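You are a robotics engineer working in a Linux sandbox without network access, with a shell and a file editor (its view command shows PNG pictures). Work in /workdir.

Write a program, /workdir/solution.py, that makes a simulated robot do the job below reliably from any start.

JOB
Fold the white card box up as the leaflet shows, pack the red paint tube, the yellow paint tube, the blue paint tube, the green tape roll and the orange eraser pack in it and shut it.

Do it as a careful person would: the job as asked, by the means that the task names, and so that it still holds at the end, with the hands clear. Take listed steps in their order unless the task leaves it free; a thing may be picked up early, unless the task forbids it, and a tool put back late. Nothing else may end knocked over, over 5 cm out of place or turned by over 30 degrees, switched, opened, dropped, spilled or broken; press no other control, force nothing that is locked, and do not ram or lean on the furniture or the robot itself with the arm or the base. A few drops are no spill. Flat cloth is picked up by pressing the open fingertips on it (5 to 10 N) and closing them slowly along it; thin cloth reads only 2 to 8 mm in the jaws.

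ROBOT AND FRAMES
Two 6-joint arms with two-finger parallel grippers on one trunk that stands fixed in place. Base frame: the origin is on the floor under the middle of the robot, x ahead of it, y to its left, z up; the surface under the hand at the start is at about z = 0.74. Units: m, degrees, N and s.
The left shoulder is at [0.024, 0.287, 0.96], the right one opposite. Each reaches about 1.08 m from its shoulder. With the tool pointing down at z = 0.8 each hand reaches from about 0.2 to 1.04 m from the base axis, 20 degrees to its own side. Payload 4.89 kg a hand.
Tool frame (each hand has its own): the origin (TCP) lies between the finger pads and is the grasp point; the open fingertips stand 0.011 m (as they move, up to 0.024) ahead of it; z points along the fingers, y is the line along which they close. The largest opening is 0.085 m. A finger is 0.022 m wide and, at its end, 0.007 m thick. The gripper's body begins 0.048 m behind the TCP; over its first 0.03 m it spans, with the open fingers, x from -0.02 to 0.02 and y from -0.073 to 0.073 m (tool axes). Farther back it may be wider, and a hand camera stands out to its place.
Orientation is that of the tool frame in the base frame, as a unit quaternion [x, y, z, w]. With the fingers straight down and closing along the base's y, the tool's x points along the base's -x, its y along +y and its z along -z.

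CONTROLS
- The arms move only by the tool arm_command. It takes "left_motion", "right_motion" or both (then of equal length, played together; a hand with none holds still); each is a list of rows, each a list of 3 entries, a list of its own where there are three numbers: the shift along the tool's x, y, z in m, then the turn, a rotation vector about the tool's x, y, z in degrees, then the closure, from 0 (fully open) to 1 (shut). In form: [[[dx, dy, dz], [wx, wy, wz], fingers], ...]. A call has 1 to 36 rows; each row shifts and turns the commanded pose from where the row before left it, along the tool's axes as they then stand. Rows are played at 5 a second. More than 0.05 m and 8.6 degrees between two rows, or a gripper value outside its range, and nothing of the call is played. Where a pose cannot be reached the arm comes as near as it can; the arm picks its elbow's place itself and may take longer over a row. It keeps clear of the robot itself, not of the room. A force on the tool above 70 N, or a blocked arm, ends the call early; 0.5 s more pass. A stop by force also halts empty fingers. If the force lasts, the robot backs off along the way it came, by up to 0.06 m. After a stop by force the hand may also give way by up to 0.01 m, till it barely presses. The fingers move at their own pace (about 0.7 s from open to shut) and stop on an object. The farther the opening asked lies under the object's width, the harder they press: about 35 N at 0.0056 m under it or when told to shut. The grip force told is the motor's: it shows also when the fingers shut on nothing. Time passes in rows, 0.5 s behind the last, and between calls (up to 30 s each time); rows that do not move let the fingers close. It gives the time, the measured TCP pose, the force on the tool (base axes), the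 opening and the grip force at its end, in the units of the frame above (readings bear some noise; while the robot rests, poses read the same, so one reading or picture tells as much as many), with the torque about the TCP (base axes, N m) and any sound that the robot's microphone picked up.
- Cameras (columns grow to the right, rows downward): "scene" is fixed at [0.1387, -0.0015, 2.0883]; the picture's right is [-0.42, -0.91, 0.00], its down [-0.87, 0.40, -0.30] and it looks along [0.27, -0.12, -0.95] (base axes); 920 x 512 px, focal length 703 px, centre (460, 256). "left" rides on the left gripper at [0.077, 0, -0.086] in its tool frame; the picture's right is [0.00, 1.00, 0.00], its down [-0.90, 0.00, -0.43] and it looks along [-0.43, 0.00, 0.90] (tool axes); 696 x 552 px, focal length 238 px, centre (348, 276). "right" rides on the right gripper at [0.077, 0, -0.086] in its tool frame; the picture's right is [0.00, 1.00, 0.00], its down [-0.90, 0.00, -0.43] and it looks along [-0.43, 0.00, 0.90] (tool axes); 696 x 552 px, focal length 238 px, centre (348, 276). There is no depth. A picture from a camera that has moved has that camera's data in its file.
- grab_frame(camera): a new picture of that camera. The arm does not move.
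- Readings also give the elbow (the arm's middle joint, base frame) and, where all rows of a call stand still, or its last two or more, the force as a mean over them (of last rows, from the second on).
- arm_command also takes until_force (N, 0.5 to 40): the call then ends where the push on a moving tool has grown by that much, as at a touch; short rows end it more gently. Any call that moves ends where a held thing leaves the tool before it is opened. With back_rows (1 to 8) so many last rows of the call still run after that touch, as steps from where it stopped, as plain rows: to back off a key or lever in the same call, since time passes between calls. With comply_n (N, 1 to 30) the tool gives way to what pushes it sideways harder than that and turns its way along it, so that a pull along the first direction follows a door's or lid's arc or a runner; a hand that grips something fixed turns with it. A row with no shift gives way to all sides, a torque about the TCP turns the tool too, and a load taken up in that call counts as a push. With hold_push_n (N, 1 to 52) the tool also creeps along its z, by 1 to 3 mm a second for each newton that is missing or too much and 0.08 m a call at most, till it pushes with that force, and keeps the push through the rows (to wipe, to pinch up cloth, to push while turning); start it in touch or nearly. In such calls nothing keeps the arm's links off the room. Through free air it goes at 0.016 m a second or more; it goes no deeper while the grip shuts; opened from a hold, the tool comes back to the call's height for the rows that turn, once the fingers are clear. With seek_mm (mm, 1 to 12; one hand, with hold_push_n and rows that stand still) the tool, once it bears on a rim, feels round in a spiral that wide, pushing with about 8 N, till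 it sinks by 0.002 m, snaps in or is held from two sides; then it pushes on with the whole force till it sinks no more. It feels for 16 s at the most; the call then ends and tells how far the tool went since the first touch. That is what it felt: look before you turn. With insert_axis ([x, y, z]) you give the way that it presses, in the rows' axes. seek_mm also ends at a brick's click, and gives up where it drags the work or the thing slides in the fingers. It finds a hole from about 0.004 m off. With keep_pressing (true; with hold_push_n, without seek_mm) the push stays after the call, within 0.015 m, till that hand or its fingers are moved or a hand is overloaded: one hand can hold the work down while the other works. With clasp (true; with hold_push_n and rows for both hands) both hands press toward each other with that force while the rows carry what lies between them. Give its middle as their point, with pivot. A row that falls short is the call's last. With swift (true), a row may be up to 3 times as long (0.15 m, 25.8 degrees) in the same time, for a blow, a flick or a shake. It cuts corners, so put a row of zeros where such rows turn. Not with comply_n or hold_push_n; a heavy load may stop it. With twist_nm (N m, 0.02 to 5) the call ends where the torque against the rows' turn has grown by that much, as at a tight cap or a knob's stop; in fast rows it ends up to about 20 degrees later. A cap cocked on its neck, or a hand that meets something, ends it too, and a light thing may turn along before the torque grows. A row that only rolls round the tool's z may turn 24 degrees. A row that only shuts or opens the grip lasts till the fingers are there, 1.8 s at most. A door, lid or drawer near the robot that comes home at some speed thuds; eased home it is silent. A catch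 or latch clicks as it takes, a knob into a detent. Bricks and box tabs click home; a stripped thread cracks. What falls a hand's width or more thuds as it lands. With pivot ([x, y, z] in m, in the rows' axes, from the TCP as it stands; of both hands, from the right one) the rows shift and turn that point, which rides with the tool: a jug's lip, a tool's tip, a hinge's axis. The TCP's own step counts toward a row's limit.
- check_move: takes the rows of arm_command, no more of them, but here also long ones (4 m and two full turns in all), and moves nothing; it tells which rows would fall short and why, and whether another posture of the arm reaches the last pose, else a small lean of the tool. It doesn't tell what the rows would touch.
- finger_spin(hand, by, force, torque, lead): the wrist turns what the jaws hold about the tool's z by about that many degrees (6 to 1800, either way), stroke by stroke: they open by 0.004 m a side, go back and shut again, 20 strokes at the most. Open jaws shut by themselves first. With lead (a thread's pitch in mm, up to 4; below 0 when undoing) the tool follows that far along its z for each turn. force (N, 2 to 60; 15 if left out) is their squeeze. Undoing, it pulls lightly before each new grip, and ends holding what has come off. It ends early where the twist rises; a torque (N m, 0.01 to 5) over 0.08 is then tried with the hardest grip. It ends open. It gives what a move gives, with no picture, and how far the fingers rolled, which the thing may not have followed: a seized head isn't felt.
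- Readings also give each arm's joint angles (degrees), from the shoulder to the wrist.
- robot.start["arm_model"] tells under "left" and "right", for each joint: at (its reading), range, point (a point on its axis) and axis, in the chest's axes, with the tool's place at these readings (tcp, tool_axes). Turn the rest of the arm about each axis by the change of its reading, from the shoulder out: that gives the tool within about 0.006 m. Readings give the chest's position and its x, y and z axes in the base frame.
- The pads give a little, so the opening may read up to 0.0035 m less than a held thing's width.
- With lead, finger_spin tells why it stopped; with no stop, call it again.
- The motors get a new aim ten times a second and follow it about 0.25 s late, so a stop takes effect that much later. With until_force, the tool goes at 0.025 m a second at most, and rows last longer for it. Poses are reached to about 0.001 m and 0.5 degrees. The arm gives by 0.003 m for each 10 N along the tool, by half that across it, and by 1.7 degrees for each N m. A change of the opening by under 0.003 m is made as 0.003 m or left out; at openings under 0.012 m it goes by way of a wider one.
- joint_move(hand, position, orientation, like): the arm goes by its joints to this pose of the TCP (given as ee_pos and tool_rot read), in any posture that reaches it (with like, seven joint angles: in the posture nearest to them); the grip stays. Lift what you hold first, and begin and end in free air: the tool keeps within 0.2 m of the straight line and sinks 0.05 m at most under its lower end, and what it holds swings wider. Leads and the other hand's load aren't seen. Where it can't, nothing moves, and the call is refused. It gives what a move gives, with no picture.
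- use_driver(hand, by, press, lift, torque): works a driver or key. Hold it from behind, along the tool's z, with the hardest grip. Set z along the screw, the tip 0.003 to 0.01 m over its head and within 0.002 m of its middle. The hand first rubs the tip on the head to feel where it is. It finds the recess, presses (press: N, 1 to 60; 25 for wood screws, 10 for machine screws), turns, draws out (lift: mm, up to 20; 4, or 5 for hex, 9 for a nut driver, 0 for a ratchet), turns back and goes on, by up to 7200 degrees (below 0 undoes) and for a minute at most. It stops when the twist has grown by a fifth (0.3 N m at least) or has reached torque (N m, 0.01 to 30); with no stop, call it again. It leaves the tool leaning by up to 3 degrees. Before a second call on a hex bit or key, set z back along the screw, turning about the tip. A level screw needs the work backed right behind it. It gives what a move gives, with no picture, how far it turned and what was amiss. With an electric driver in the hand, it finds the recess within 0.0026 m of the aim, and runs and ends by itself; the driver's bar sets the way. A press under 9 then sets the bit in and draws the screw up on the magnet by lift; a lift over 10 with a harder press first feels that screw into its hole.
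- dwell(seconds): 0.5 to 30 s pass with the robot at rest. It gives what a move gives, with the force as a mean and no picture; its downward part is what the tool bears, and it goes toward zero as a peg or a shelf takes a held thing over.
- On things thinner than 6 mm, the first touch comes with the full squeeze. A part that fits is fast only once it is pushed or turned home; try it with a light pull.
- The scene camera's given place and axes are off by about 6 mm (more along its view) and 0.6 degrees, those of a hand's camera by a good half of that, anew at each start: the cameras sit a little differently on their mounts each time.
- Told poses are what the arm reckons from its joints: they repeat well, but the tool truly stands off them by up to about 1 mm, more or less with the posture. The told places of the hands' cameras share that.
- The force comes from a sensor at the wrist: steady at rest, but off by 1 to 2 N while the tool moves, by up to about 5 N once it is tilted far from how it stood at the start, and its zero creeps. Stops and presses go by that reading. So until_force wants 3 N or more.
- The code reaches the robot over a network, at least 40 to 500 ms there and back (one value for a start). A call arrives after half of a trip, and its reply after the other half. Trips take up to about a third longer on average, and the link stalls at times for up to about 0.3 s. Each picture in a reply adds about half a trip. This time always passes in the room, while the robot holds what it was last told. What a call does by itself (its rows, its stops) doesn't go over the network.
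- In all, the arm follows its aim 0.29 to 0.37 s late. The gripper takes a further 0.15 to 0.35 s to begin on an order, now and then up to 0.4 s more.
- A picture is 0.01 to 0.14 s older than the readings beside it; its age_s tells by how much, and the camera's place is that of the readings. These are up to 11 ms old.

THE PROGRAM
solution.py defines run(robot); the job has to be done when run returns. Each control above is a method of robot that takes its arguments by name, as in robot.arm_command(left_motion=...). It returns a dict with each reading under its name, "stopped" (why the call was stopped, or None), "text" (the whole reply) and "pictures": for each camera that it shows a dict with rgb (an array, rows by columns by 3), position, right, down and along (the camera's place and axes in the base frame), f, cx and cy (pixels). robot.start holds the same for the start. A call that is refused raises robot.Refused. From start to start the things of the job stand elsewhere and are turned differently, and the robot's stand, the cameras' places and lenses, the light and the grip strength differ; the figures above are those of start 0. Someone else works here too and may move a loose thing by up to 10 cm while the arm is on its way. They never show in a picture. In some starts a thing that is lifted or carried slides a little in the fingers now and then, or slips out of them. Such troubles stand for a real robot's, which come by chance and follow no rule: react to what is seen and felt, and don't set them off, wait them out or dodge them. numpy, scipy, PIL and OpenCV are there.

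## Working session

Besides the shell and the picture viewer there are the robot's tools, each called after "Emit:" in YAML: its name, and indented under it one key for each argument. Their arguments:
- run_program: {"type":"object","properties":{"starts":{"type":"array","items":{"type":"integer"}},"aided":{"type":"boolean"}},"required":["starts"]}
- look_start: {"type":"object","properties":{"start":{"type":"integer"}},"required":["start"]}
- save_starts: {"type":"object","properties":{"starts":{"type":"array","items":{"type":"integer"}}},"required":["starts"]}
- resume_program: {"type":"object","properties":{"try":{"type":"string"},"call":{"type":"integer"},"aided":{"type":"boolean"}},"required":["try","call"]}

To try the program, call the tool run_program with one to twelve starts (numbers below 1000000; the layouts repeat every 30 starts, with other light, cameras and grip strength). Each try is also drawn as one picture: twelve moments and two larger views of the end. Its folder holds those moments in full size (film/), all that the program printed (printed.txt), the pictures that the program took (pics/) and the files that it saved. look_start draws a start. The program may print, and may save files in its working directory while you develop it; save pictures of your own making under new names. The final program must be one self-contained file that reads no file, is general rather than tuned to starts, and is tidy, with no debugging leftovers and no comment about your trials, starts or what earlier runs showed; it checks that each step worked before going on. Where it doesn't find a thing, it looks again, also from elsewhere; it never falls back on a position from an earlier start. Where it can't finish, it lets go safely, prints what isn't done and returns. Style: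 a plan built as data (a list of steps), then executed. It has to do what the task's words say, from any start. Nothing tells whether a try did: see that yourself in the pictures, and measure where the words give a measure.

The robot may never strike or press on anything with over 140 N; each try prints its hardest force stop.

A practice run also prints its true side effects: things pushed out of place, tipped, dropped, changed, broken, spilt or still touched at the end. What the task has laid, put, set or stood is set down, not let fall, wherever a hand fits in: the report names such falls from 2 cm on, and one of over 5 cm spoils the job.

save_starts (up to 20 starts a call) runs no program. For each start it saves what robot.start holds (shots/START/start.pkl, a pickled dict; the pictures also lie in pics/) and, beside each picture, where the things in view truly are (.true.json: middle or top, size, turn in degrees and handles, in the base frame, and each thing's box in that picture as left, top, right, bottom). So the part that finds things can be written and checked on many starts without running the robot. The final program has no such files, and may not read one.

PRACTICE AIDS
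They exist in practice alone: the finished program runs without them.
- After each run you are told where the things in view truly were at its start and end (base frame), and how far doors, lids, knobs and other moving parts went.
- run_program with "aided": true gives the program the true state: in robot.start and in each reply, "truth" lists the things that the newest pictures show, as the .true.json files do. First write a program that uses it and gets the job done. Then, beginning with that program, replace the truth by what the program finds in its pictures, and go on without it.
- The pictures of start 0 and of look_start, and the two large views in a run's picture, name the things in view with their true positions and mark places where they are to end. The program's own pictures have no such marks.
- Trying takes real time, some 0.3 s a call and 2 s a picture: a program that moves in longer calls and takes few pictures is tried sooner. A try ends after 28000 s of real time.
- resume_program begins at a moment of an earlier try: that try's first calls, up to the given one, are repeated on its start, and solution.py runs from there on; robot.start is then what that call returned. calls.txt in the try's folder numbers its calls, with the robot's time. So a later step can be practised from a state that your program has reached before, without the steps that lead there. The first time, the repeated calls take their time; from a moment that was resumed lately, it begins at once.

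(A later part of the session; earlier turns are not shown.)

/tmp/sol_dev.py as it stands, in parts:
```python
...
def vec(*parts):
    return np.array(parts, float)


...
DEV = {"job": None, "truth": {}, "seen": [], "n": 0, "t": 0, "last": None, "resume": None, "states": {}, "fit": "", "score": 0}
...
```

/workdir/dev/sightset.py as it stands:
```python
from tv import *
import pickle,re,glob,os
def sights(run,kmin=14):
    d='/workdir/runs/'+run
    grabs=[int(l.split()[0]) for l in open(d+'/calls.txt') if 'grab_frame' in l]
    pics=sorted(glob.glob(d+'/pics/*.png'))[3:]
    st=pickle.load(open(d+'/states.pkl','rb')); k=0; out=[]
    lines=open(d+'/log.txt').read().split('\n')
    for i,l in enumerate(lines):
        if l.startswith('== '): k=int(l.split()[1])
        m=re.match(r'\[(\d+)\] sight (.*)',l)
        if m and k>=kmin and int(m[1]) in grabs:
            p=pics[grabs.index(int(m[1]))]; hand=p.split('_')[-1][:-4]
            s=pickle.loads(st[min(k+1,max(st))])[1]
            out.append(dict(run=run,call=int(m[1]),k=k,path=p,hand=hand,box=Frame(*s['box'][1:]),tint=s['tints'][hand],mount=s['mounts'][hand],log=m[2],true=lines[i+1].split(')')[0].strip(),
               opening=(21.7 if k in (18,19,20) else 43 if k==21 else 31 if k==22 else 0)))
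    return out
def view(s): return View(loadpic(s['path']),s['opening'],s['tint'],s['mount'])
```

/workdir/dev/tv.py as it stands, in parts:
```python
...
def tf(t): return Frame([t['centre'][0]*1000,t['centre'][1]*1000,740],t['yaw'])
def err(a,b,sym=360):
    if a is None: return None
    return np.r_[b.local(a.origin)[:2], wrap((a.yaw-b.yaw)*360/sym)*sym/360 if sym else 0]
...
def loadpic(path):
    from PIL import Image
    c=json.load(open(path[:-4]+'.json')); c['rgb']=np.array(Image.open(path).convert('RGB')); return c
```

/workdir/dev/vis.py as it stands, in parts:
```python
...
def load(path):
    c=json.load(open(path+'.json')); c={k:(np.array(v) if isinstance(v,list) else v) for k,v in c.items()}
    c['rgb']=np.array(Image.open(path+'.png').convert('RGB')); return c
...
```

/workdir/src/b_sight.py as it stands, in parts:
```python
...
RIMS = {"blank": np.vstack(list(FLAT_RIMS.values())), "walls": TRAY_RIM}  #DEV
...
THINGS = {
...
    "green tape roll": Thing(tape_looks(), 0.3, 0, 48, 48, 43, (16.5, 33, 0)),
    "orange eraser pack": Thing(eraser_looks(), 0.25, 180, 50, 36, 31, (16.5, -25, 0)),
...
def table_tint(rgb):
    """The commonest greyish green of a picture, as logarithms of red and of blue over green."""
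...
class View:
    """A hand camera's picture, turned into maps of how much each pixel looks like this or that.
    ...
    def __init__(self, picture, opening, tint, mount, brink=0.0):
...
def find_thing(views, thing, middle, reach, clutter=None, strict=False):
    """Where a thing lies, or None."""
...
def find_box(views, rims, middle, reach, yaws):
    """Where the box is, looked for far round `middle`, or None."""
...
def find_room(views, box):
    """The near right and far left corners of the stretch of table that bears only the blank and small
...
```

View /workdir/pics/m.png

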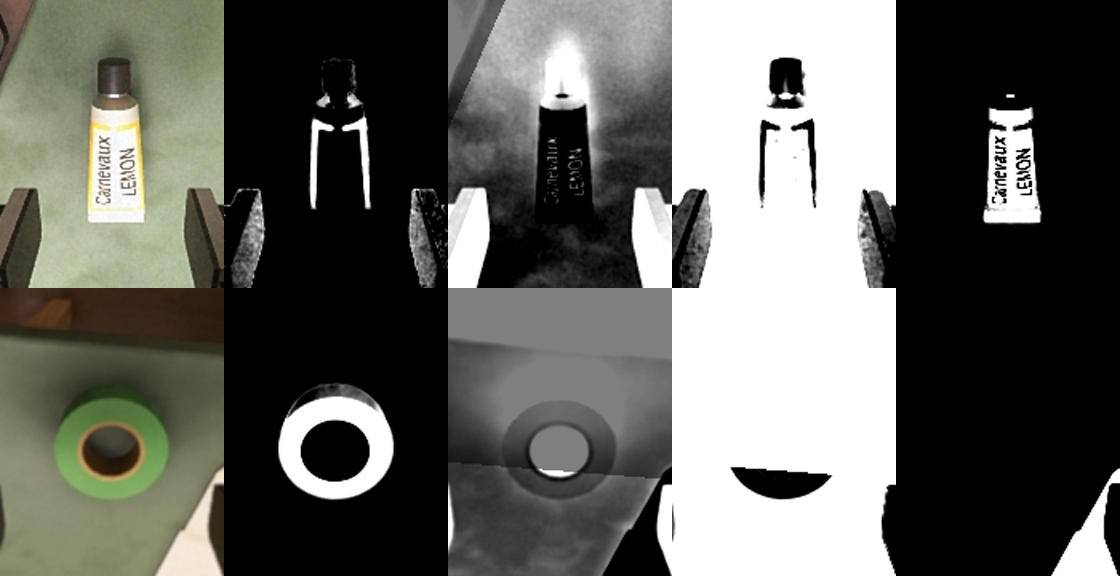

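```bash
cd /workdir/dev; cat > roomtest.py <<'E'
from sightset import *
from multiprocessing import Pool
cv2.setNumThreads(1)
def one(d):
    n=int(d.split('start')[1]); P=sorted(glob.glob(d+'/pics/*.png'))[3:5]
    vs=[]
    for p in P:
        pic=loadpic(p); vs.append(View(pic,0,table_tint(pic['rgb']),np.zeros(6)))
    box=find_box(vs,RIMS['blank'],vec(580,0),320,range(0,360,4))
    if box is None: return n%30,d[14:],None
    room,cl=find_room(vs,box)
    tr={t['name']:t for f in glob.glob(f'/workdir/shots/{n%30}/pics/*.true.json') for t in (lambda j:j if isinstance(j,list) else j['things'])(json.load(open(f)))}
    xs=[tr[k]['centre'][0]*1000 for k in THINGS if k in tr]
    for v,p in zip(vs,P): pic=loadpic(p); v.__init__(pic,0,table_tint(pic['rgb']),np.zeros(6),room[0,0])
    out=[]
    for k,th in THINGS.items():
        pl=find_thing(vs,th,room.mean(axis=0),np.ptp(room,axis=0)/2+120,cl,True)
        e=err(pl,tf(tr[k]),th.symmetry) if k in tr else None
        if e is None or abs(e[:2]).max()>12 or abs(e[2])>15: out.append((k[:3],None if e is None else np.round(e).tolist(),round(DEV['score'],2)))
    return n%30,d[14:],np.round(room.ravel()).tolist(),round(min(xs)),out
if __name__=='__main__':
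    D=[r for r in sorted(glob.glob('/workdir/runs/0[6-9]*')) if int(r[14:17]) in (65,68,69,70,72,80,86) or int(r[14:17])>=90 and len(glob.glob(r+'/pics/*.png'))>60]
    for r in sorted(Pool(2).map(one,D),key=lambda r:r[:2]): print(*r)
E
time PYTHONPATH=/workdir/dev:$PYTHONPATH python3 roomtest.py
```

```text
0 065_start0 [301.0, -456.0, 837.0, 280.0] 416 [('blu', None, 0.16)]
1 070_start31 [402.0, -354.0, 886.0, 378.0] 501 []
2 065_start2 [300.0, -354.0, 828.0, 386.0] 422 []
3 070_start33 [395.0, -451.0, 903.0, 277.0] 434 [('yel', None, 0.12)]
4 070_start34 [302.0, -302.0, 830.0, 438.0] 347 []
5 070_start35 [298.0, -356.0, 762.0, 384.0] 398 []
6 070_start36 [304.0, -261.0, 832.0, 487.0] 359 []
6 072_start36 [304.0, -261.0, 832.0, 487.0] 359 []
6 080_start36 [304.0, -262.0, 832.0, 486.0] 359 []
7 070_start37 [347.0, -456.0, 855.0, 288.0] 399 [('red', None, 0.12)]
8 072_start38 [350.0, -354.0, 882.0, 382.0] 399 []
9 068_start9 [402.0, -256.0, 890.0, 480.0] 451 []
10 065_start10 [398.0, -254.0, 906.0, 482.0] 503 []
11 068_start11 [351.0, -460.0, 871.0, 284.0] 419 []
11 086_start101 [356.0, -452.0, 876.0, 280.0] 419 [('red', None, 0.15)]
12 068_start12 [452.0, -349.0, 964.0, 383.0] 503 []
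12 080_start42 [453.0, -360.0, 961.0, 384.0] 503 []
12 086_start132 [450.0, -354.0, 962.0, 386.0] 503 [('gre', None, 0.15), ('ora', None, 0.38)]
13 068_start13 [354.0, -301.0, 898.0, 435.0] 399 []
13 086_start163 [354.0, -305.0, 906.0, 435.0] 399 []
14 068_start14 [452.0, -259.0, 992.0, 485.0] 508 []
14 069_start14 [452.0, -259.0, 992.0, 485.0] 508 []
14 086_start194 [450.0, -257.0, 990.0, 491.0] 508 [('gre', None, 0.15), ('ora', None, 0.14)]
15 072_start45 [354.0, -361.0, 886.0, 383.0] 427 []
15 086_start225 [351.0, -356.0, 883.0, 384.0] 427 [('ora', None, 0.4)]
16 065_start16 [451.0, -361.0, 955.0, 379.0] 517 [('ora', None, 0.4)]
16 086_start256 [444.0, -353.0, 940.0, 383.0] 517 [('ora', None, 0.27)]
17 072_start47 [300.0, -358.0, 820.0, 382.0] 358 []
18 072_start48 [451.0, -405.0, 975.0, 335.0] 527 []
19 069_start19 [297.0, -350.0, 813.0, 378.0] 434 []
20 069_start20 [356.0, -411.0, 832.0, 329.0] 336 [('gre', None, 0.26)]
21 069_start21 [306.0, -306.0, 838.0, 434.0] 343 [('yel', None, 0.17)]
22 069_start22 [301.0, -304.0, 821.0, 436.0] 366 []
23 072_start53 [302.0, -402.0, 822.0, 330.0] 409 [('ora', None, 0.42)]
24 065_start24 [400.0, -253.0, 912.0, 487.0] 453 []
24 080_start54 [407.0, -249.0, 919.0, 487.0] 453 []
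25 080_start55 [296.0, -253.0, 788.0, 491.0] 363 []
26 069_start26 [453.0, -302.0, 957.0, 426.0] 514 []
26 070_start26 [453.0, -298.0, 957.0, 426.0] 514 []
27 080_start57 [304.0, -253.0, 796.0, 483.0] 370 []
28 080_start58 [395.0, -301.0, 899.0, 435.0] 445 []
29 065_start29 [344.0, -355.0, 844.0, 389.0] 396 []
29 068_start29 [344.0, -355.0, 844.0, 389.0] 396 []
real	1m19.649s
user	2m20.470s
sys	0m1.513s
```

```bash
cd /workdir; wc -l src/*.py; cat dev/roomtest.py
```

```text
  267 src/a_core.py
  355 src/b_sight.py
   16 src/build.py
  886 src/c_job.py
   17 src/collect.py
   55 src/d_plan.py
   60 src/z_dev.py
 1656 total
from sightset import *
from multiprocessing import Pool
cv2.setNumThreads(1)
def one(d):
    n=int(d.split('start')[1]); P=sorted(glob.glob(d+'/pics/*.png'))[3:5]
    vs=[]
    for p in P:
        pic=loadpic(p); vs.append(View(pic,0,table_tint(pic['rgb']),np.zeros(6)))
    box=find_box(vs,RIMS['blank'],vec(580,0),320,range(0,360,4))
    if box is None: return n%30,d[14:],None
    room,cl=find_room(vs,box)
    tr={t['name']:t for f in glob.glob(f'/workdir/shots/{n%30}/pics/*.true.json') for t in (lambda j:j if isinstance(j,list) else j['things'])(json.load(open(f)))}
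    xs=[tr[k]['centre'][0]*1000 for k in THINGS if k in tr]
    for v,p in zip(vs,P): pic=loadpic(p); v.__init__(pic,0,table_tint(pic['rgb']),np.zeros(6),room[0,0])
    out=[]
    for k,th in THINGS.items():
        pl=find_thing(vs,th,room.mean(axis=0),np.ptp(room,axis=0)/2+120,cl,True)
        e=err(pl,tf(tr[k]),th.symmetry) if k in tr else None
        if e is None or abs(e[:2]).max()>12 or abs(e[2])>15: out.append((k[:3],None if e is None else np.round(e).tolist(),round(DEV['score'],2)))
    return n%30,d[14:],np.round(room.ravel()).tolist(),round(min(xs)),out
if __name__=='__main__':
    D=[r for r in sorted(glob.glob('/workdir/runs/0[6-9]*')) if int(r[14:17]) in (65,68,69,70,72,80,86) or int(r[14:17])>=90 and len(glob.glob(r+'/pics/*.png'))>60]
    for r in sorted(Pool(2).map(one,D),key=lambda r:r[:2]): print(*r)
```

```bash
cd /workdir; cat src/b_sight.py
```

```text
# ------------------------------------------------------------------------------------------ shapes

TABLE = 740.0
CARD = 3.0
WALL_TOP = 48.3
FRONT_MIDDLE = -66.0


def rim(corners, low=0.0, high=CARD, step=5.0):
    """Points along an edge of the box's right half (card to the left of the way) and their mirror
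    images: x, y, the heights of the edge's foot and top, and the outward normal."""
    rows = []
    for a, b in zip(np.array(corners, float), np.array(corners[1:], float)):
        length, (dx, dy) = np.linalg.norm(b - a), unit(b - a)
        count = max(int((length - 4) / step), 1)
        rows += [(*(a + (b - a) * (2 + (length - 4) * (i + 0.5) / count) / length), low, high, dy, -dx)
                 for i in range(count)]
    return np.vstack([rows, np.array(rows) * (-1, 1, 1, 1, -1, 1)])


def mirrored(corners):
    return np.array([(x, y, 0) for x, y in corners] + [(-x, y, 0) for x, y in corners[::-1]], float)


def oblong(x0, x1, y0, y1):
    return np.array([(x0, y0, 0), (x1, y0, 0), (x1, y1, 0), (x0, y1, 0)], float)


FRONT_RIM = np.vstack([rim([(0, -164.3), (35, -164.3)]), rim([(37, -167.5), (69, -167.5)]),
                       rim([(71, -164.3), (91, -164.3), (93, -128)])])
SIDE_RIM = np.vstack([rim([(99.5, -124.5), (130, -124.5), (139.5, -105), (139.5, -67)]),
                      rim([(141.5, -66), (141.5, 66)]), rim([(139.5, 67), (139.5, 98), (130, 118), (108, 118)])])
LID_RIM = np.vstack([rim([(129, 160), (129, 221), (93, 235.5)]), rim([(87, 242.5), (76, 278), (0, 278)])])
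TRAY_RIM = np.vstack([rim([(0, -71.5), (92, -71.5)], 1.5, WALL_TOP), rim([(97.2, -60), (97.2, 62)], 1.5, 46.5)])
FLAT_RIMS = {"front": FRONT_RIM, "lid": LID_RIM, 1: SIDE_RIM[SIDE_RIM[:, 0] > 0], -1: SIDE_RIM[SIDE_RIM[:, 0] < 0]}
RIMS = {"blank": np.vstack(list(FLAT_RIMS.values())), "walls": TRAY_RIM}  #DEV
BLANK = mirrored([(92, -168), (96, -125), (140, -125), (142, 110), (129, 160), (129, 221), (90, 240), (76, 278)])
OPEN_BOX = mirrored([(98, -72), (98, 120), (129, 160), (129, 221), (90, 240), (76, 278)])


def patch(x0, x1, y0, y1, height, step=1.5):
    x, y = np.meshgrid(np.arange(x0, x1 + 0.1, step), np.arange(y0, y1 + 0.1, step))
    return np.column_stack([x.ravel(), y.ravel(), np.full(x.size, height)])


def ring(inner, outer, height):
    points = patch(-outer, outer, -outer, outer, height)
    radius = np.linalg.norm(points[:, :2], axis=1)
    return points[(radius >= inner) & (radius <= outer)]


def tube_looks(colour):
    """A tube is a wedge that shows a black cap and a white label in a coloured frame."""
    flanks = [(x, side * (10.5 - 0.055 * x + d), 5 if x < -8 else 11)
              for x in range(-36, 21, 2) for side in (-1, 1) for d in (-1, 0, 1)]
    frame = np.vstack([flanks, patch(-37.5, -36, -12, 12, 5), patch(19.5, 21, -7.5, 7.5, 17)])
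    label = np.vstack([patch(-30, -9, -5, 5, 11), patch(-7, 14, -5, 5, 17)])
    return [[(colour, frame), ("not " + colour, label), ("not table", label), ("cap", patch(33, 42, -4.5, 4.5, 11)),
             ("ground", patch(-40, 40, 20, 26, 4)), ("ground", patch(-40, 40, -26, -20, 4)),
             ("ground", patch(-56, -50, -18, 18, 4))]]


def eraser_looks():
    """The pack is orange, or white with glare and then told by its size on the bare table."""
    top = patch(-24, 24, -17, 17, 18)
    sides = [patch(*limits, 18)
             for limits in ((-24, 24, 20, 32), (-24, 24, -32, -20), (27, 39, -17, 17), (-39, -27, -17, 17))]
    return [[("orange", top), ("ground", ring(38, 46, 4))] + [("not orange", side) for side in sides],
            [("not green", top)] + [("pale", patch(-22, 22, y, y + 6, 18)) for y in (-16, 10)]
            + [("table", side) for side in sides]]


def tape_looks():
    return [[("green", ring(15, 22, 18)), ("not green", np.vstack([ring(0, 10, 18), ring(26, 32, 18)]))]]


# `least` is the lowest score that counts as seen, `grip` the opening that holds the thing without
# denting it and `slot` its place in the box: x, y and the turn of its length.
Thing = namedtuple("Thing", "looks least symmetry length width grip slot")
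THINGS = {
    "red paint tube": Thing(tube_looks("red"), 0.14, 360, 87, 29, 21.1, (-61, 0, 90)),
    "yellow paint tube": Thing(tube_looks("yellow"), 0.14, 360, 87, 29, 21.1, (-28, 0, 90)),
    "blue paint tube": Thing(tube_looks("blue"), 0.14, 360, 87, 29, 21.1, (61, 0, 90)),
    "green tape roll": Thing(tape_looks(), 0.3, 0, 48, 48, 43, (16.5, 33, 0)),
    "orange eraser pack": Thing(eraser_looks(), 0.25, 180, 50, 36, 31, (16.5, -25, 0)),
}


def footprint(thing, place, margin=0.0):
    return place.world(oblong(-1, 1, -1, 1) * (thing.length / 2 + margin, thing.width / 2 + margin, 0))


# ------------------------------------------------------------------------------------------- sight

SHUT_FINGER = np.array([(-8, 20), (18, 20), (33, 35), (38, 68), (78, 77), (205, 134), (335, 210), (400, 300),
                        (0, 300), (0, 170), (0, 170), (0, 150), (-8, 70)])
OPEN_FINGER = np.array([(82, 36), (118, 36), (142, 52), (182, 96), (240, 114), (285, 128), (355, 202), (400, 300),
                        (0, 300), (0, 170), (85, 170), (108, 150), (78, 84)])


def ramp(values, low, high):
    return np.clip((values - low) / (high - low), 0, 1)


def table_tint(rgb):
    """The commonest greyish green of a picture, as logarithms of red and of blue over green."""
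    colour = cv2.blur(rgb.astype(np.float32), (5, 5)).reshape(-1, 3) + 4
    colour = colour[(colour[:, 1] > 80) & (colour[:, 1] < 200)]
    counts, reds, blues = np.histogram2d(*np.log(colour[:, ::2] / colour[:, 1:2]).T, 34, [(-0.3, 0.04), (-0.4, -0.06)])
    i, j = np.unravel_index(cv2.GaussianBlur(counts, (0, 0), 1.5).argmax(), counts.shape)
    return vec(reds[i:i + 2].mean(), blues[j:j + 2].mean())


class View:
    """A hand camera's picture, turned into maps of how much each pixel looks like this or that.

    `brink` is the x of the table's near edge. The dark wooden floor short of it counts as bare ground."""

    def __init__(self, picture, opening, tint, mount, brink=0.0):
        self.mount, self.brink, rgb = mount, brink, picture["rgb"].astype(np.float32)
        axes = np.column_stack([picture[key] for key in ("right", "down", "along")])
        self.told = 1000 * np.array(picture["position"]), axes
        self.focal, self.centre = picture["f"], vec(picture["cx"], picture["cy"]) - 0.5
        self.seen = self._clear_of_fingers(rgb.shape[:2], opening)
        colour = (cv2.GaussianBlur(rgb, (0, 0), 0.6) + 4) / np.exp([tint[0], 0, tint[1]])
        red, blue = np.log(colour[..., 0] / colour[..., 1]), np.log(colour[..., 2] / colour[..., 1])
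        cloth = (np.hypot(red, blue) < 0.05) & (colour[..., 1] > 70) & (self.seen > 0)
        colour /= np.median(colour[cloth]) if cloth.sum() > 3000 else np.percentile(colour[self.seen > 0], 75) / 1.65
        light = colour.mean(axis=2)
        strength = np.hypot(red - 0.11, blue - 0.12) * ramp(rgb.min(axis=2), 245, 230)
        hue = np.degrees(np.arctan2(blue - 0.12, red - 0.11))

        def tinted(middle, spread, faint, full):
            return (ramp(strength, faint, full) * ramp(abs(wrap(hue - middle)), spread + 12, spread)
                    * ramp(light, 0.3, 0.45))

        layers = {"card": np.maximum(light - 1, 0) + 4.5 * np.maximum(light - colour[..., 1], 0),
                  "dark": ramp(light, 1.25, 0.6),
                  "red": tinted(0, 22, 0.06, 0.25), "yellow": tinted(-82, 20, 0.06, 0.22),
                  "blue": tinted(105, 35, 0.08, 0.22), "green": tinted(-131, 15, 0.28, 0.42),
                  "orange": tinted(-42, 24, 0.1, 0.3) * ramp(light, 0.7, 0.9)}
        layers["table"] = (ramp(cv2.blur(red + blue, (3, 3)), 0.19, 0.12) * ramp(np.hypot(red, blue), 0.24, 0.14)
                           * ramp(light, 0.35, 0.5) * ramp(light, 1.75, 1.55) * ramp(rgb[..., 0], 250, 238))
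        layers["white"] = ramp(light, 1.2, 1.45) * ramp(strength, 0.3, 0.18) * (1 - layers["table"])
        layers["ground"] = np.minimum(layers["table"] + ramp(strength, 0.2, 0.12) * ramp(light, 0.6, 0.9), 1)
        layers["paper"] = layers["ground"] - layers["table"]
        layers["pale"] = np.maximum(layers["white"], layers["orange"])
        floor = self.hits(np.dstack(np.indices(light.shape)[::-1]), TABLE)[..., 0] < brink
        layers["ground"][floor] = 1
        layers["cap"] = layers["dark"] * np.where(floor, 0.5, 1)
        for name in ("red", "yellow", "orange"):
            layers[name] *= np.where(floor, cv2.dilate(layers["white"], np.ones((9, 9))), 1)
        self.layers = {name: layer.astype(np.float32) for name, layer in layers.items()}

    def _clear_of_fingers(self, shape, opening):
        mask = np.ones(shape, np.float32)
        outline = SHUT_FINGER + (OPEN_FINGER - SHUT_FINGER) * opening / FULL_OPENING
        for side in (-1, 1):
            cv2.fillPoly(mask, [np.int32(self.centre + outline * (side, 1))], 0)
        return mask

    def camera(self):
        place, axes = self.told
        return place + axes @ self.mount[3:], axes @ Rotation.from_rotvec(self.mount[:3], degrees=True).as_matrix()

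    def pixels(self, points):
        place, axes = self.camera()
        local = (points - place) @ axes
        return self.centre + self.focal * local[..., :2] / np.maximum(local[..., 2:], 1e-3)

    def hits(self, pixels, heights):
        """The points at these heights that show at these pixels."""
        place, axes = self.camera()
        rays = (pixels - self.centre) / self.focal @ axes.T[:2] + axes[:, 2]
        return place + rays * (heights - place[2]) / np.minimum(rays[..., 2:], -1e-3)

    def read(self, layer, points):
        """A map's values where a grid of points shows, and whether they show at all."""
        pixels = np.clip(self.pixels(points), -9, 9999).astype(np.float32)
        name = layer.replace("not ", "")
        values, seen = (cv2.remap(image, pixels, None, cv2.INTER_LINEAR) for image in (self.layers[name], self.seen))
        return (values if name == layer else 1 - values), seen > 0.99


def chart(views, layer, grid, unseen):
    """A map over a grid of points, from all views; the nearer view counts for more."""
    total, weights = np.full(grid.shape[:2], unseen * 1e-6), np.full(grid.shape[:2], 1e-6)
    for view in views:
        values, seen = view.read(layer, grid)
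        weight = seen * (400 / np.linalg.norm(grid - view.camera()[0], axis=2)) ** 6
        total, weights = total + weight * values, weights + weight
    return (total / weights).astype(np.float32)


def grid_round(middle, reach, step, height=0.0):
    cells = np.round(np.broadcast_to(reach, 2) / step)
    x, y = np.meshgrid(*(middle[i] + step * np.arange(-cells[i], cells[i] + 1) for i in (0, 1)), indexing="ij")
    return np.dstack([x, y, np.full_like(x, TABLE + height)])


def search(views, parts, middle, reach, step, yaws, unseen=0.3, clutter=None):
    """The best match near `middle` of a shape whose parts each should show on one map, and its score.

    A match on the `clutter`, a set of points, counts for much less."""
    margin = int(max(np.linalg.norm(points[:, :2], axis=1).max() for _, points in parts) / step) + 1
    places = grid_round(middle, reach, step)
    wide = (np.array(places.shape[:2]) // 2 + margin) * step
    charts = {key: chart(views, key[0], grid_round(middle, wide, step, key[1]), unseen)
              for key in {(layer, height) for layer, points in parts for height in points[:, 2]}}

    def mean_over(layer, points, yaw):
        total, cells = 0.0, np.round(points @ turn(UP, yaw)[:2].T / step).astype(int) + margin
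        for height in set(points[:, 2]):
            stencil = np.zeros((2 * margin + 1,) * 2, np.float32)
            np.add.at(stencil, tuple(cells[points[:, 2] == height].T), 1 / len(points))
            total = total + cv2.matchTemplate(charts[layer, height], stencil, cv2.TM_CCORR)
        return total

    best, likely = (0.0, None), places[..., 0] > views[0].brink - 8
    if clutter is not None:
        likely = likely * np.where(KDTree(clutter).query(places)[0] < 8, 0.35, 1)
    for yaw in yaws:
        score = likely * np.prod([mean_over(*part, yaw) for part in parts], axis=0)
        if score.max() > best[0]:
            best = float(score.max()), Frame(places[np.unravel_index(score.argmax(), score.shape)], yaw)
    return best


def find_thing(views, thing, middle, reach, clutter=None, strict=False):
    """Where a thing lies, or None."""
    found = [(thing.least * (1.7 if strict else 1), None)]
    for parts in thing.looks:
        _, rough = search(views, parts, middle, reach, 3.0, range(0, thing.symmetry or 1, 10), clutter=clutter)
        if rough:
            yaws = rough.yaw + np.arange(-10, 11, 2) if thing.symmetry else [0]
            found.append(search(views, parts, rough.origin, 6, 1.0, yaws, clutter=clutter))
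    DEV["score"] = max([0] + [match[0] for match in found[1:]])  #DEV
    return max(found, key=lambda match: match[0])[1]


def rim_points(view, rims, box):
    """The rims in the base frame: their foot where the camera sees the outer face, else their top."""
    outward = np.column_stack([rims[:, 4:], np.zeros(len(rims))])
    facing = np.sum((box.local(view.camera()[0])[:2] - rims[:, :2]) * rims[:, 4:], axis=1) > 0
    return np.column_stack([rims[:, :2], np.where(facing, rims[:, 2], rims[:, 3])]), outward


def find_edges(view, rims, box, reach):
    """Where the card ends near each rim point: the points, their normals and the pixels found."""
    points, outward = rim_points(view, rims, box)
    offsets = np.arange(-reach - 4, reach + 4.1, 0.5)
    lines = box.world(points[:, None] + offsets[:, None] * outward[:, None])
    card, seen = view.read("card", lines)
    table, white, dark, paper = (view.read(layer, lines)[0] for layer in ("table", "white", "dark", "paper"))
    card = cv2.GaussianBlur(np.minimum(card, 1.5) + 0.6 * (1 - table), (0, 0), 1.2, sigmaY=0.01)
    inside, outside = np.s_[:, :-16], np.s_[:, 16:]
    border = ((table[inside] < 0.5) & ((table[outside] > 0.6) | (dark[inside] < 0.35) & (dark[outside] > 0.8))
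              | (white[inside] > 0.8) & (card[outside] < 1.1) & (paper[outside] < 0.5))
    fall = (card[:, 6:-10] - card[:, 10:-6]) * border * seen[inside] * seen[outside]
    weights = np.maximum(fall - 0.6 * fall.max(axis=1, keepdims=True), 0)
    weights *= abs(np.arange(fall.shape[1]) - fall.argmax(axis=1)[:, None]) < 5
    good = fall.max(axis=1) > 0.2
    shift = (weights[good] @ offsets[8:-8]) / weights[good].sum(axis=1)
    return points[good], outward[good], view.pixels(box.world(points[good] + shift[:, None] * outward[good]))


def edge_errors(view, box, edges):
    """How far each edge that was found lies outside its rim, in mm."""
    points, outward, pixels = edges
    return np.sum((box.local(view.hits(pixels, TABLE + points[:, 2:])) - points) * outward, axis=1)


# How firmly the fit holds to zero the edges' common outward shift and a camera's turn and shift.
STIFFNESS = vec(1, 4, 4, 8, 0.4, 0.4, 0.2)


def fit_box(views, rims, box, mount=None):
    """The box's place that fits the edges near a rough one, or None. A `mount` is corrected with it."""
    def placed(values):
        if mount is not None:
            mount[:] = values[4:]
        return Frame(vec(*values[:2], TABLE), values[2])

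    def errors(values):
        box = placed(values)
        return np.concatenate([edge_errors(view, box, found) - values[3] for view, found in zip(views, edges)]
                              + [values[3:] * STIFFNESS[:len(values) - 3]])

    values = np.r_[box.origin[:2], box.yaw, 0, [] if mount is None else mount]
    for reach in (12, 6, 3):
        edges = [find_edges(view, rims, placed(values), reach) for view in views]
        values = least_squares(errors, values, loss="cauchy", f_scale=reach / 4).x
    box = placed(values)
    held, bare = [], []
    for view, found in zip(views, edges):
        points, outward, _ = (part[abs(edge_errors(view, box, found) - values[3]) < 1.5] for part in found)
        held.append(np.column_stack([outward[:, :2], np.cross(points, outward)[:, 2] / 100]))
        points, outward = rim_points(view, rims, box)
        table, seen = view.read("table", box.world(points - 14 * outward)[None])
        bare += list(table[seen] > 0.5)
    held = np.vstack(held)
    DEV["fit"] = "n%d/%d eig%.0f bare%.2f bloat%.2f rms%.2f" % (len(held), len(bare), np.linalg.eigvalsh(held.T @ held)[0], np.mean(bare + [0]), values[3], 1.48 * np.median(abs(errors(values))))  #DEV
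    return box if np.linalg.eigvalsh(held.T @ held)[0] > 3 and np.mean(bare) < 0.12 else None


def find_box(views, rims, middle, reach, yaws):
    """Where the box is, looked for far round `middle`, or None."""
    parts, flat, standing = [], rims[rims[:, 3] == CARD], rims[rims[:, 3] > CARD]
    for some, inside, outside in ((flat, "white", "table"), (standing, "paper", "not paper")):
        parts += [(layer, np.vstack([np.c_[some[:, :2] + side * d * some[:, 4:], some[:, 3]] for d in (4, 8, 12)]))
                  for layer, side in ((inside, -1), (outside, 1)) if len(some)]
    _, rough = search(views, parts, middle, reach, 4.0, yaws, 0.5)
    DEV["rough"] = _, rough  #DEV
    return rough and fit_box(views, rims, rough)


def refit_box(views, rims, before):
    """Where the box is now: near its last place or farther off, whichever meets more edges. Or None."""
    def edges_met(box):
        return sum(np.sum(abs(edge_errors(view, box, find_edges(view, rims, box, 3))) < 2) for view in views)

    fits = [fit_box(views, rims, before), find_box(views, rims, before.origin, 130, before.yaw + np.arange(-60, 61, 4))]
    return max(filter(None, fits), key=edges_met, default=None)


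def stamp(mask, grid, outline):
    """Marks a polygon of base-frame points on a mask that lies over `grid`."""
    cells = (outline[:, :2] - grid[0, 0, :2]) / (grid[1, 0, 0] - grid[0, 0, 0])
    cv2.fillPoly(mask, [np.int32(np.round(cells[:, ::-1]))], 1)


def find_room(views, box):
    """The near right and far left corners of the stretch of table that bears only the blank and small
    things, and the points round it where something bulky shows."""
    grid = grid_round(box.origin, 650, 4.0)
    tables, seen = np.swapaxes([view.read("table", grid) for view in views], 0, 1)
    free = np.max(tables * seen, axis=0)
    blank = np.zeros(free.shape, np.uint8)
    stamp(blank, grid, box.world(BLANK))
    taken = (cv2.blur(free, (3, 3)) < 0.5) & (cv2.dilate(blank, np.ones((7, 7))) == 0)
    _, labels = cv2.connectedComponents(taken.astype(np.uint8))
    taken &= np.bincount(labels.ravel(), seen.any(axis=0).ravel())[labels] * 16 > 8000
    taken[:, [0, -1]] = True
    middle = len(grid) // 2
    runs = np.column_stack([taken[:, middle::-1].argmax(axis=1), taken[:, middle:].argmax(axis=1)])
    near, far = np.minimum.accumulate(runs[middle::-1]), np.minimum.accumulate(runs[middle:])
    spans = np.minimum(near[:, None], far[None])
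    areas = spans.sum(axis=2) * np.add.outer(range(len(near)), range(len(far))) ** 2
    i, j = np.unravel_index(areas.argmax(), areas.shape)
    limits = middle + np.array([[-i, 1 - spans[i, j, 0]], [j, spans[i, j, 1] - 1]])
    DEV["taken"] = taken, limits  #DEV
    bulky = cv2.morphologyEx(np.uint8(taken & seen.any(axis=0)), cv2.MORPH_OPEN, np.ones((10, 10)))
    return grid[limits[:, 0], limits[:, 1], :2], grid[bulky > 0]
```

```bash
cd /workdir; grep -n "brink\|self.room\|clutter" src/c_job.py src/d_plan.py; ls -d runs/*start20 runs/*start50; cat dev/sightset.py | head -40
```

```text
src/c_job.py:64:        self.box = self.room = self.clutter = self.sides = None
src/c_job.py:76:        brink = 0.0 if self.room is None else self.room[0, 0]
src/c_job.py:77:        return View(picture, self.arms.width(hand), self.tints[hand], self.mounts[hand], brink)
src/c_job.py:100:                self.room, self.clutter = find_room(views, self.box)
src/c_job.py:101:                note("room", self.room.ravel()); note_box()  #DEV
src/c_job.py:109:        missing, reach = list(names), np.ptp(self.room, axis=0) / 2 + 120
src/c_job.py:112:                place = find_thing(views, THINGS[name], self.room.mean(axis=0), reach, self.clutter,
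src/c_job.py:282:        near, spots = np.maximum(self.room[0], (320, -np.inf)), box.world(on_table)[:, :2]
src/c_job.py:284:                   (box.world(clear)[:, :2] + 12 - self.room[1]).max())
src/c_job.py:293:        (near, right), (far, left) = self.room
src/c_job.py:319:        grid = grid_round(self.room.mean(axis=0), (self.room[1] - self.room[0]) / 2, 3.0)
runs/069_start20
from tv import *
import pickle,re,glob,os
def sights(run,kmin=14):
    d='/workdir/runs/'+run
    grabs=[int(l.split()[0]) for l in open(d+'/calls.txt') if 'grab_frame' in l]
    pics=sorted(glob.glob(d+'/pics/*.png'))[3:]
    st=pickle.load(open(d+'/states.pkl','rb')); k=0; out=[]
    lines=open(d+'/log.txt').read().split('\n')
    for i,l in enumerate(lines):
        if l.startswith('== '): k=int(l.split()[1])
        m=re.match(r'\[(\d+)\] sight (.*)',l)
        if m and k>=kmin and int(m[1]) in grabs:
            p=pics[grabs.index(int(m[1]))]; hand=p.split('_')[-1][:-4]
            s=pickle.loads(st[min(k+1,max(st))])[1]
            out.append(dict(run=run,call=int(m[1]),k=k,path=p,hand=hand,box=Frame(*s['box'][1:]),tint=s['tints'][hand],mount=s['mounts'][hand],log=m[2],true=lines[i+1].split(')')[0].strip(),
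               opening=(21.7 if k in (18,19,20) else 43 if k==21 else 31 if k==22 else 0)))
    return out
def view(s): return View(loadpic(s['path']),s['opening'],s['tint'],s['mount'])ls: cannot access 'runs/*start50': No such file or directory
```

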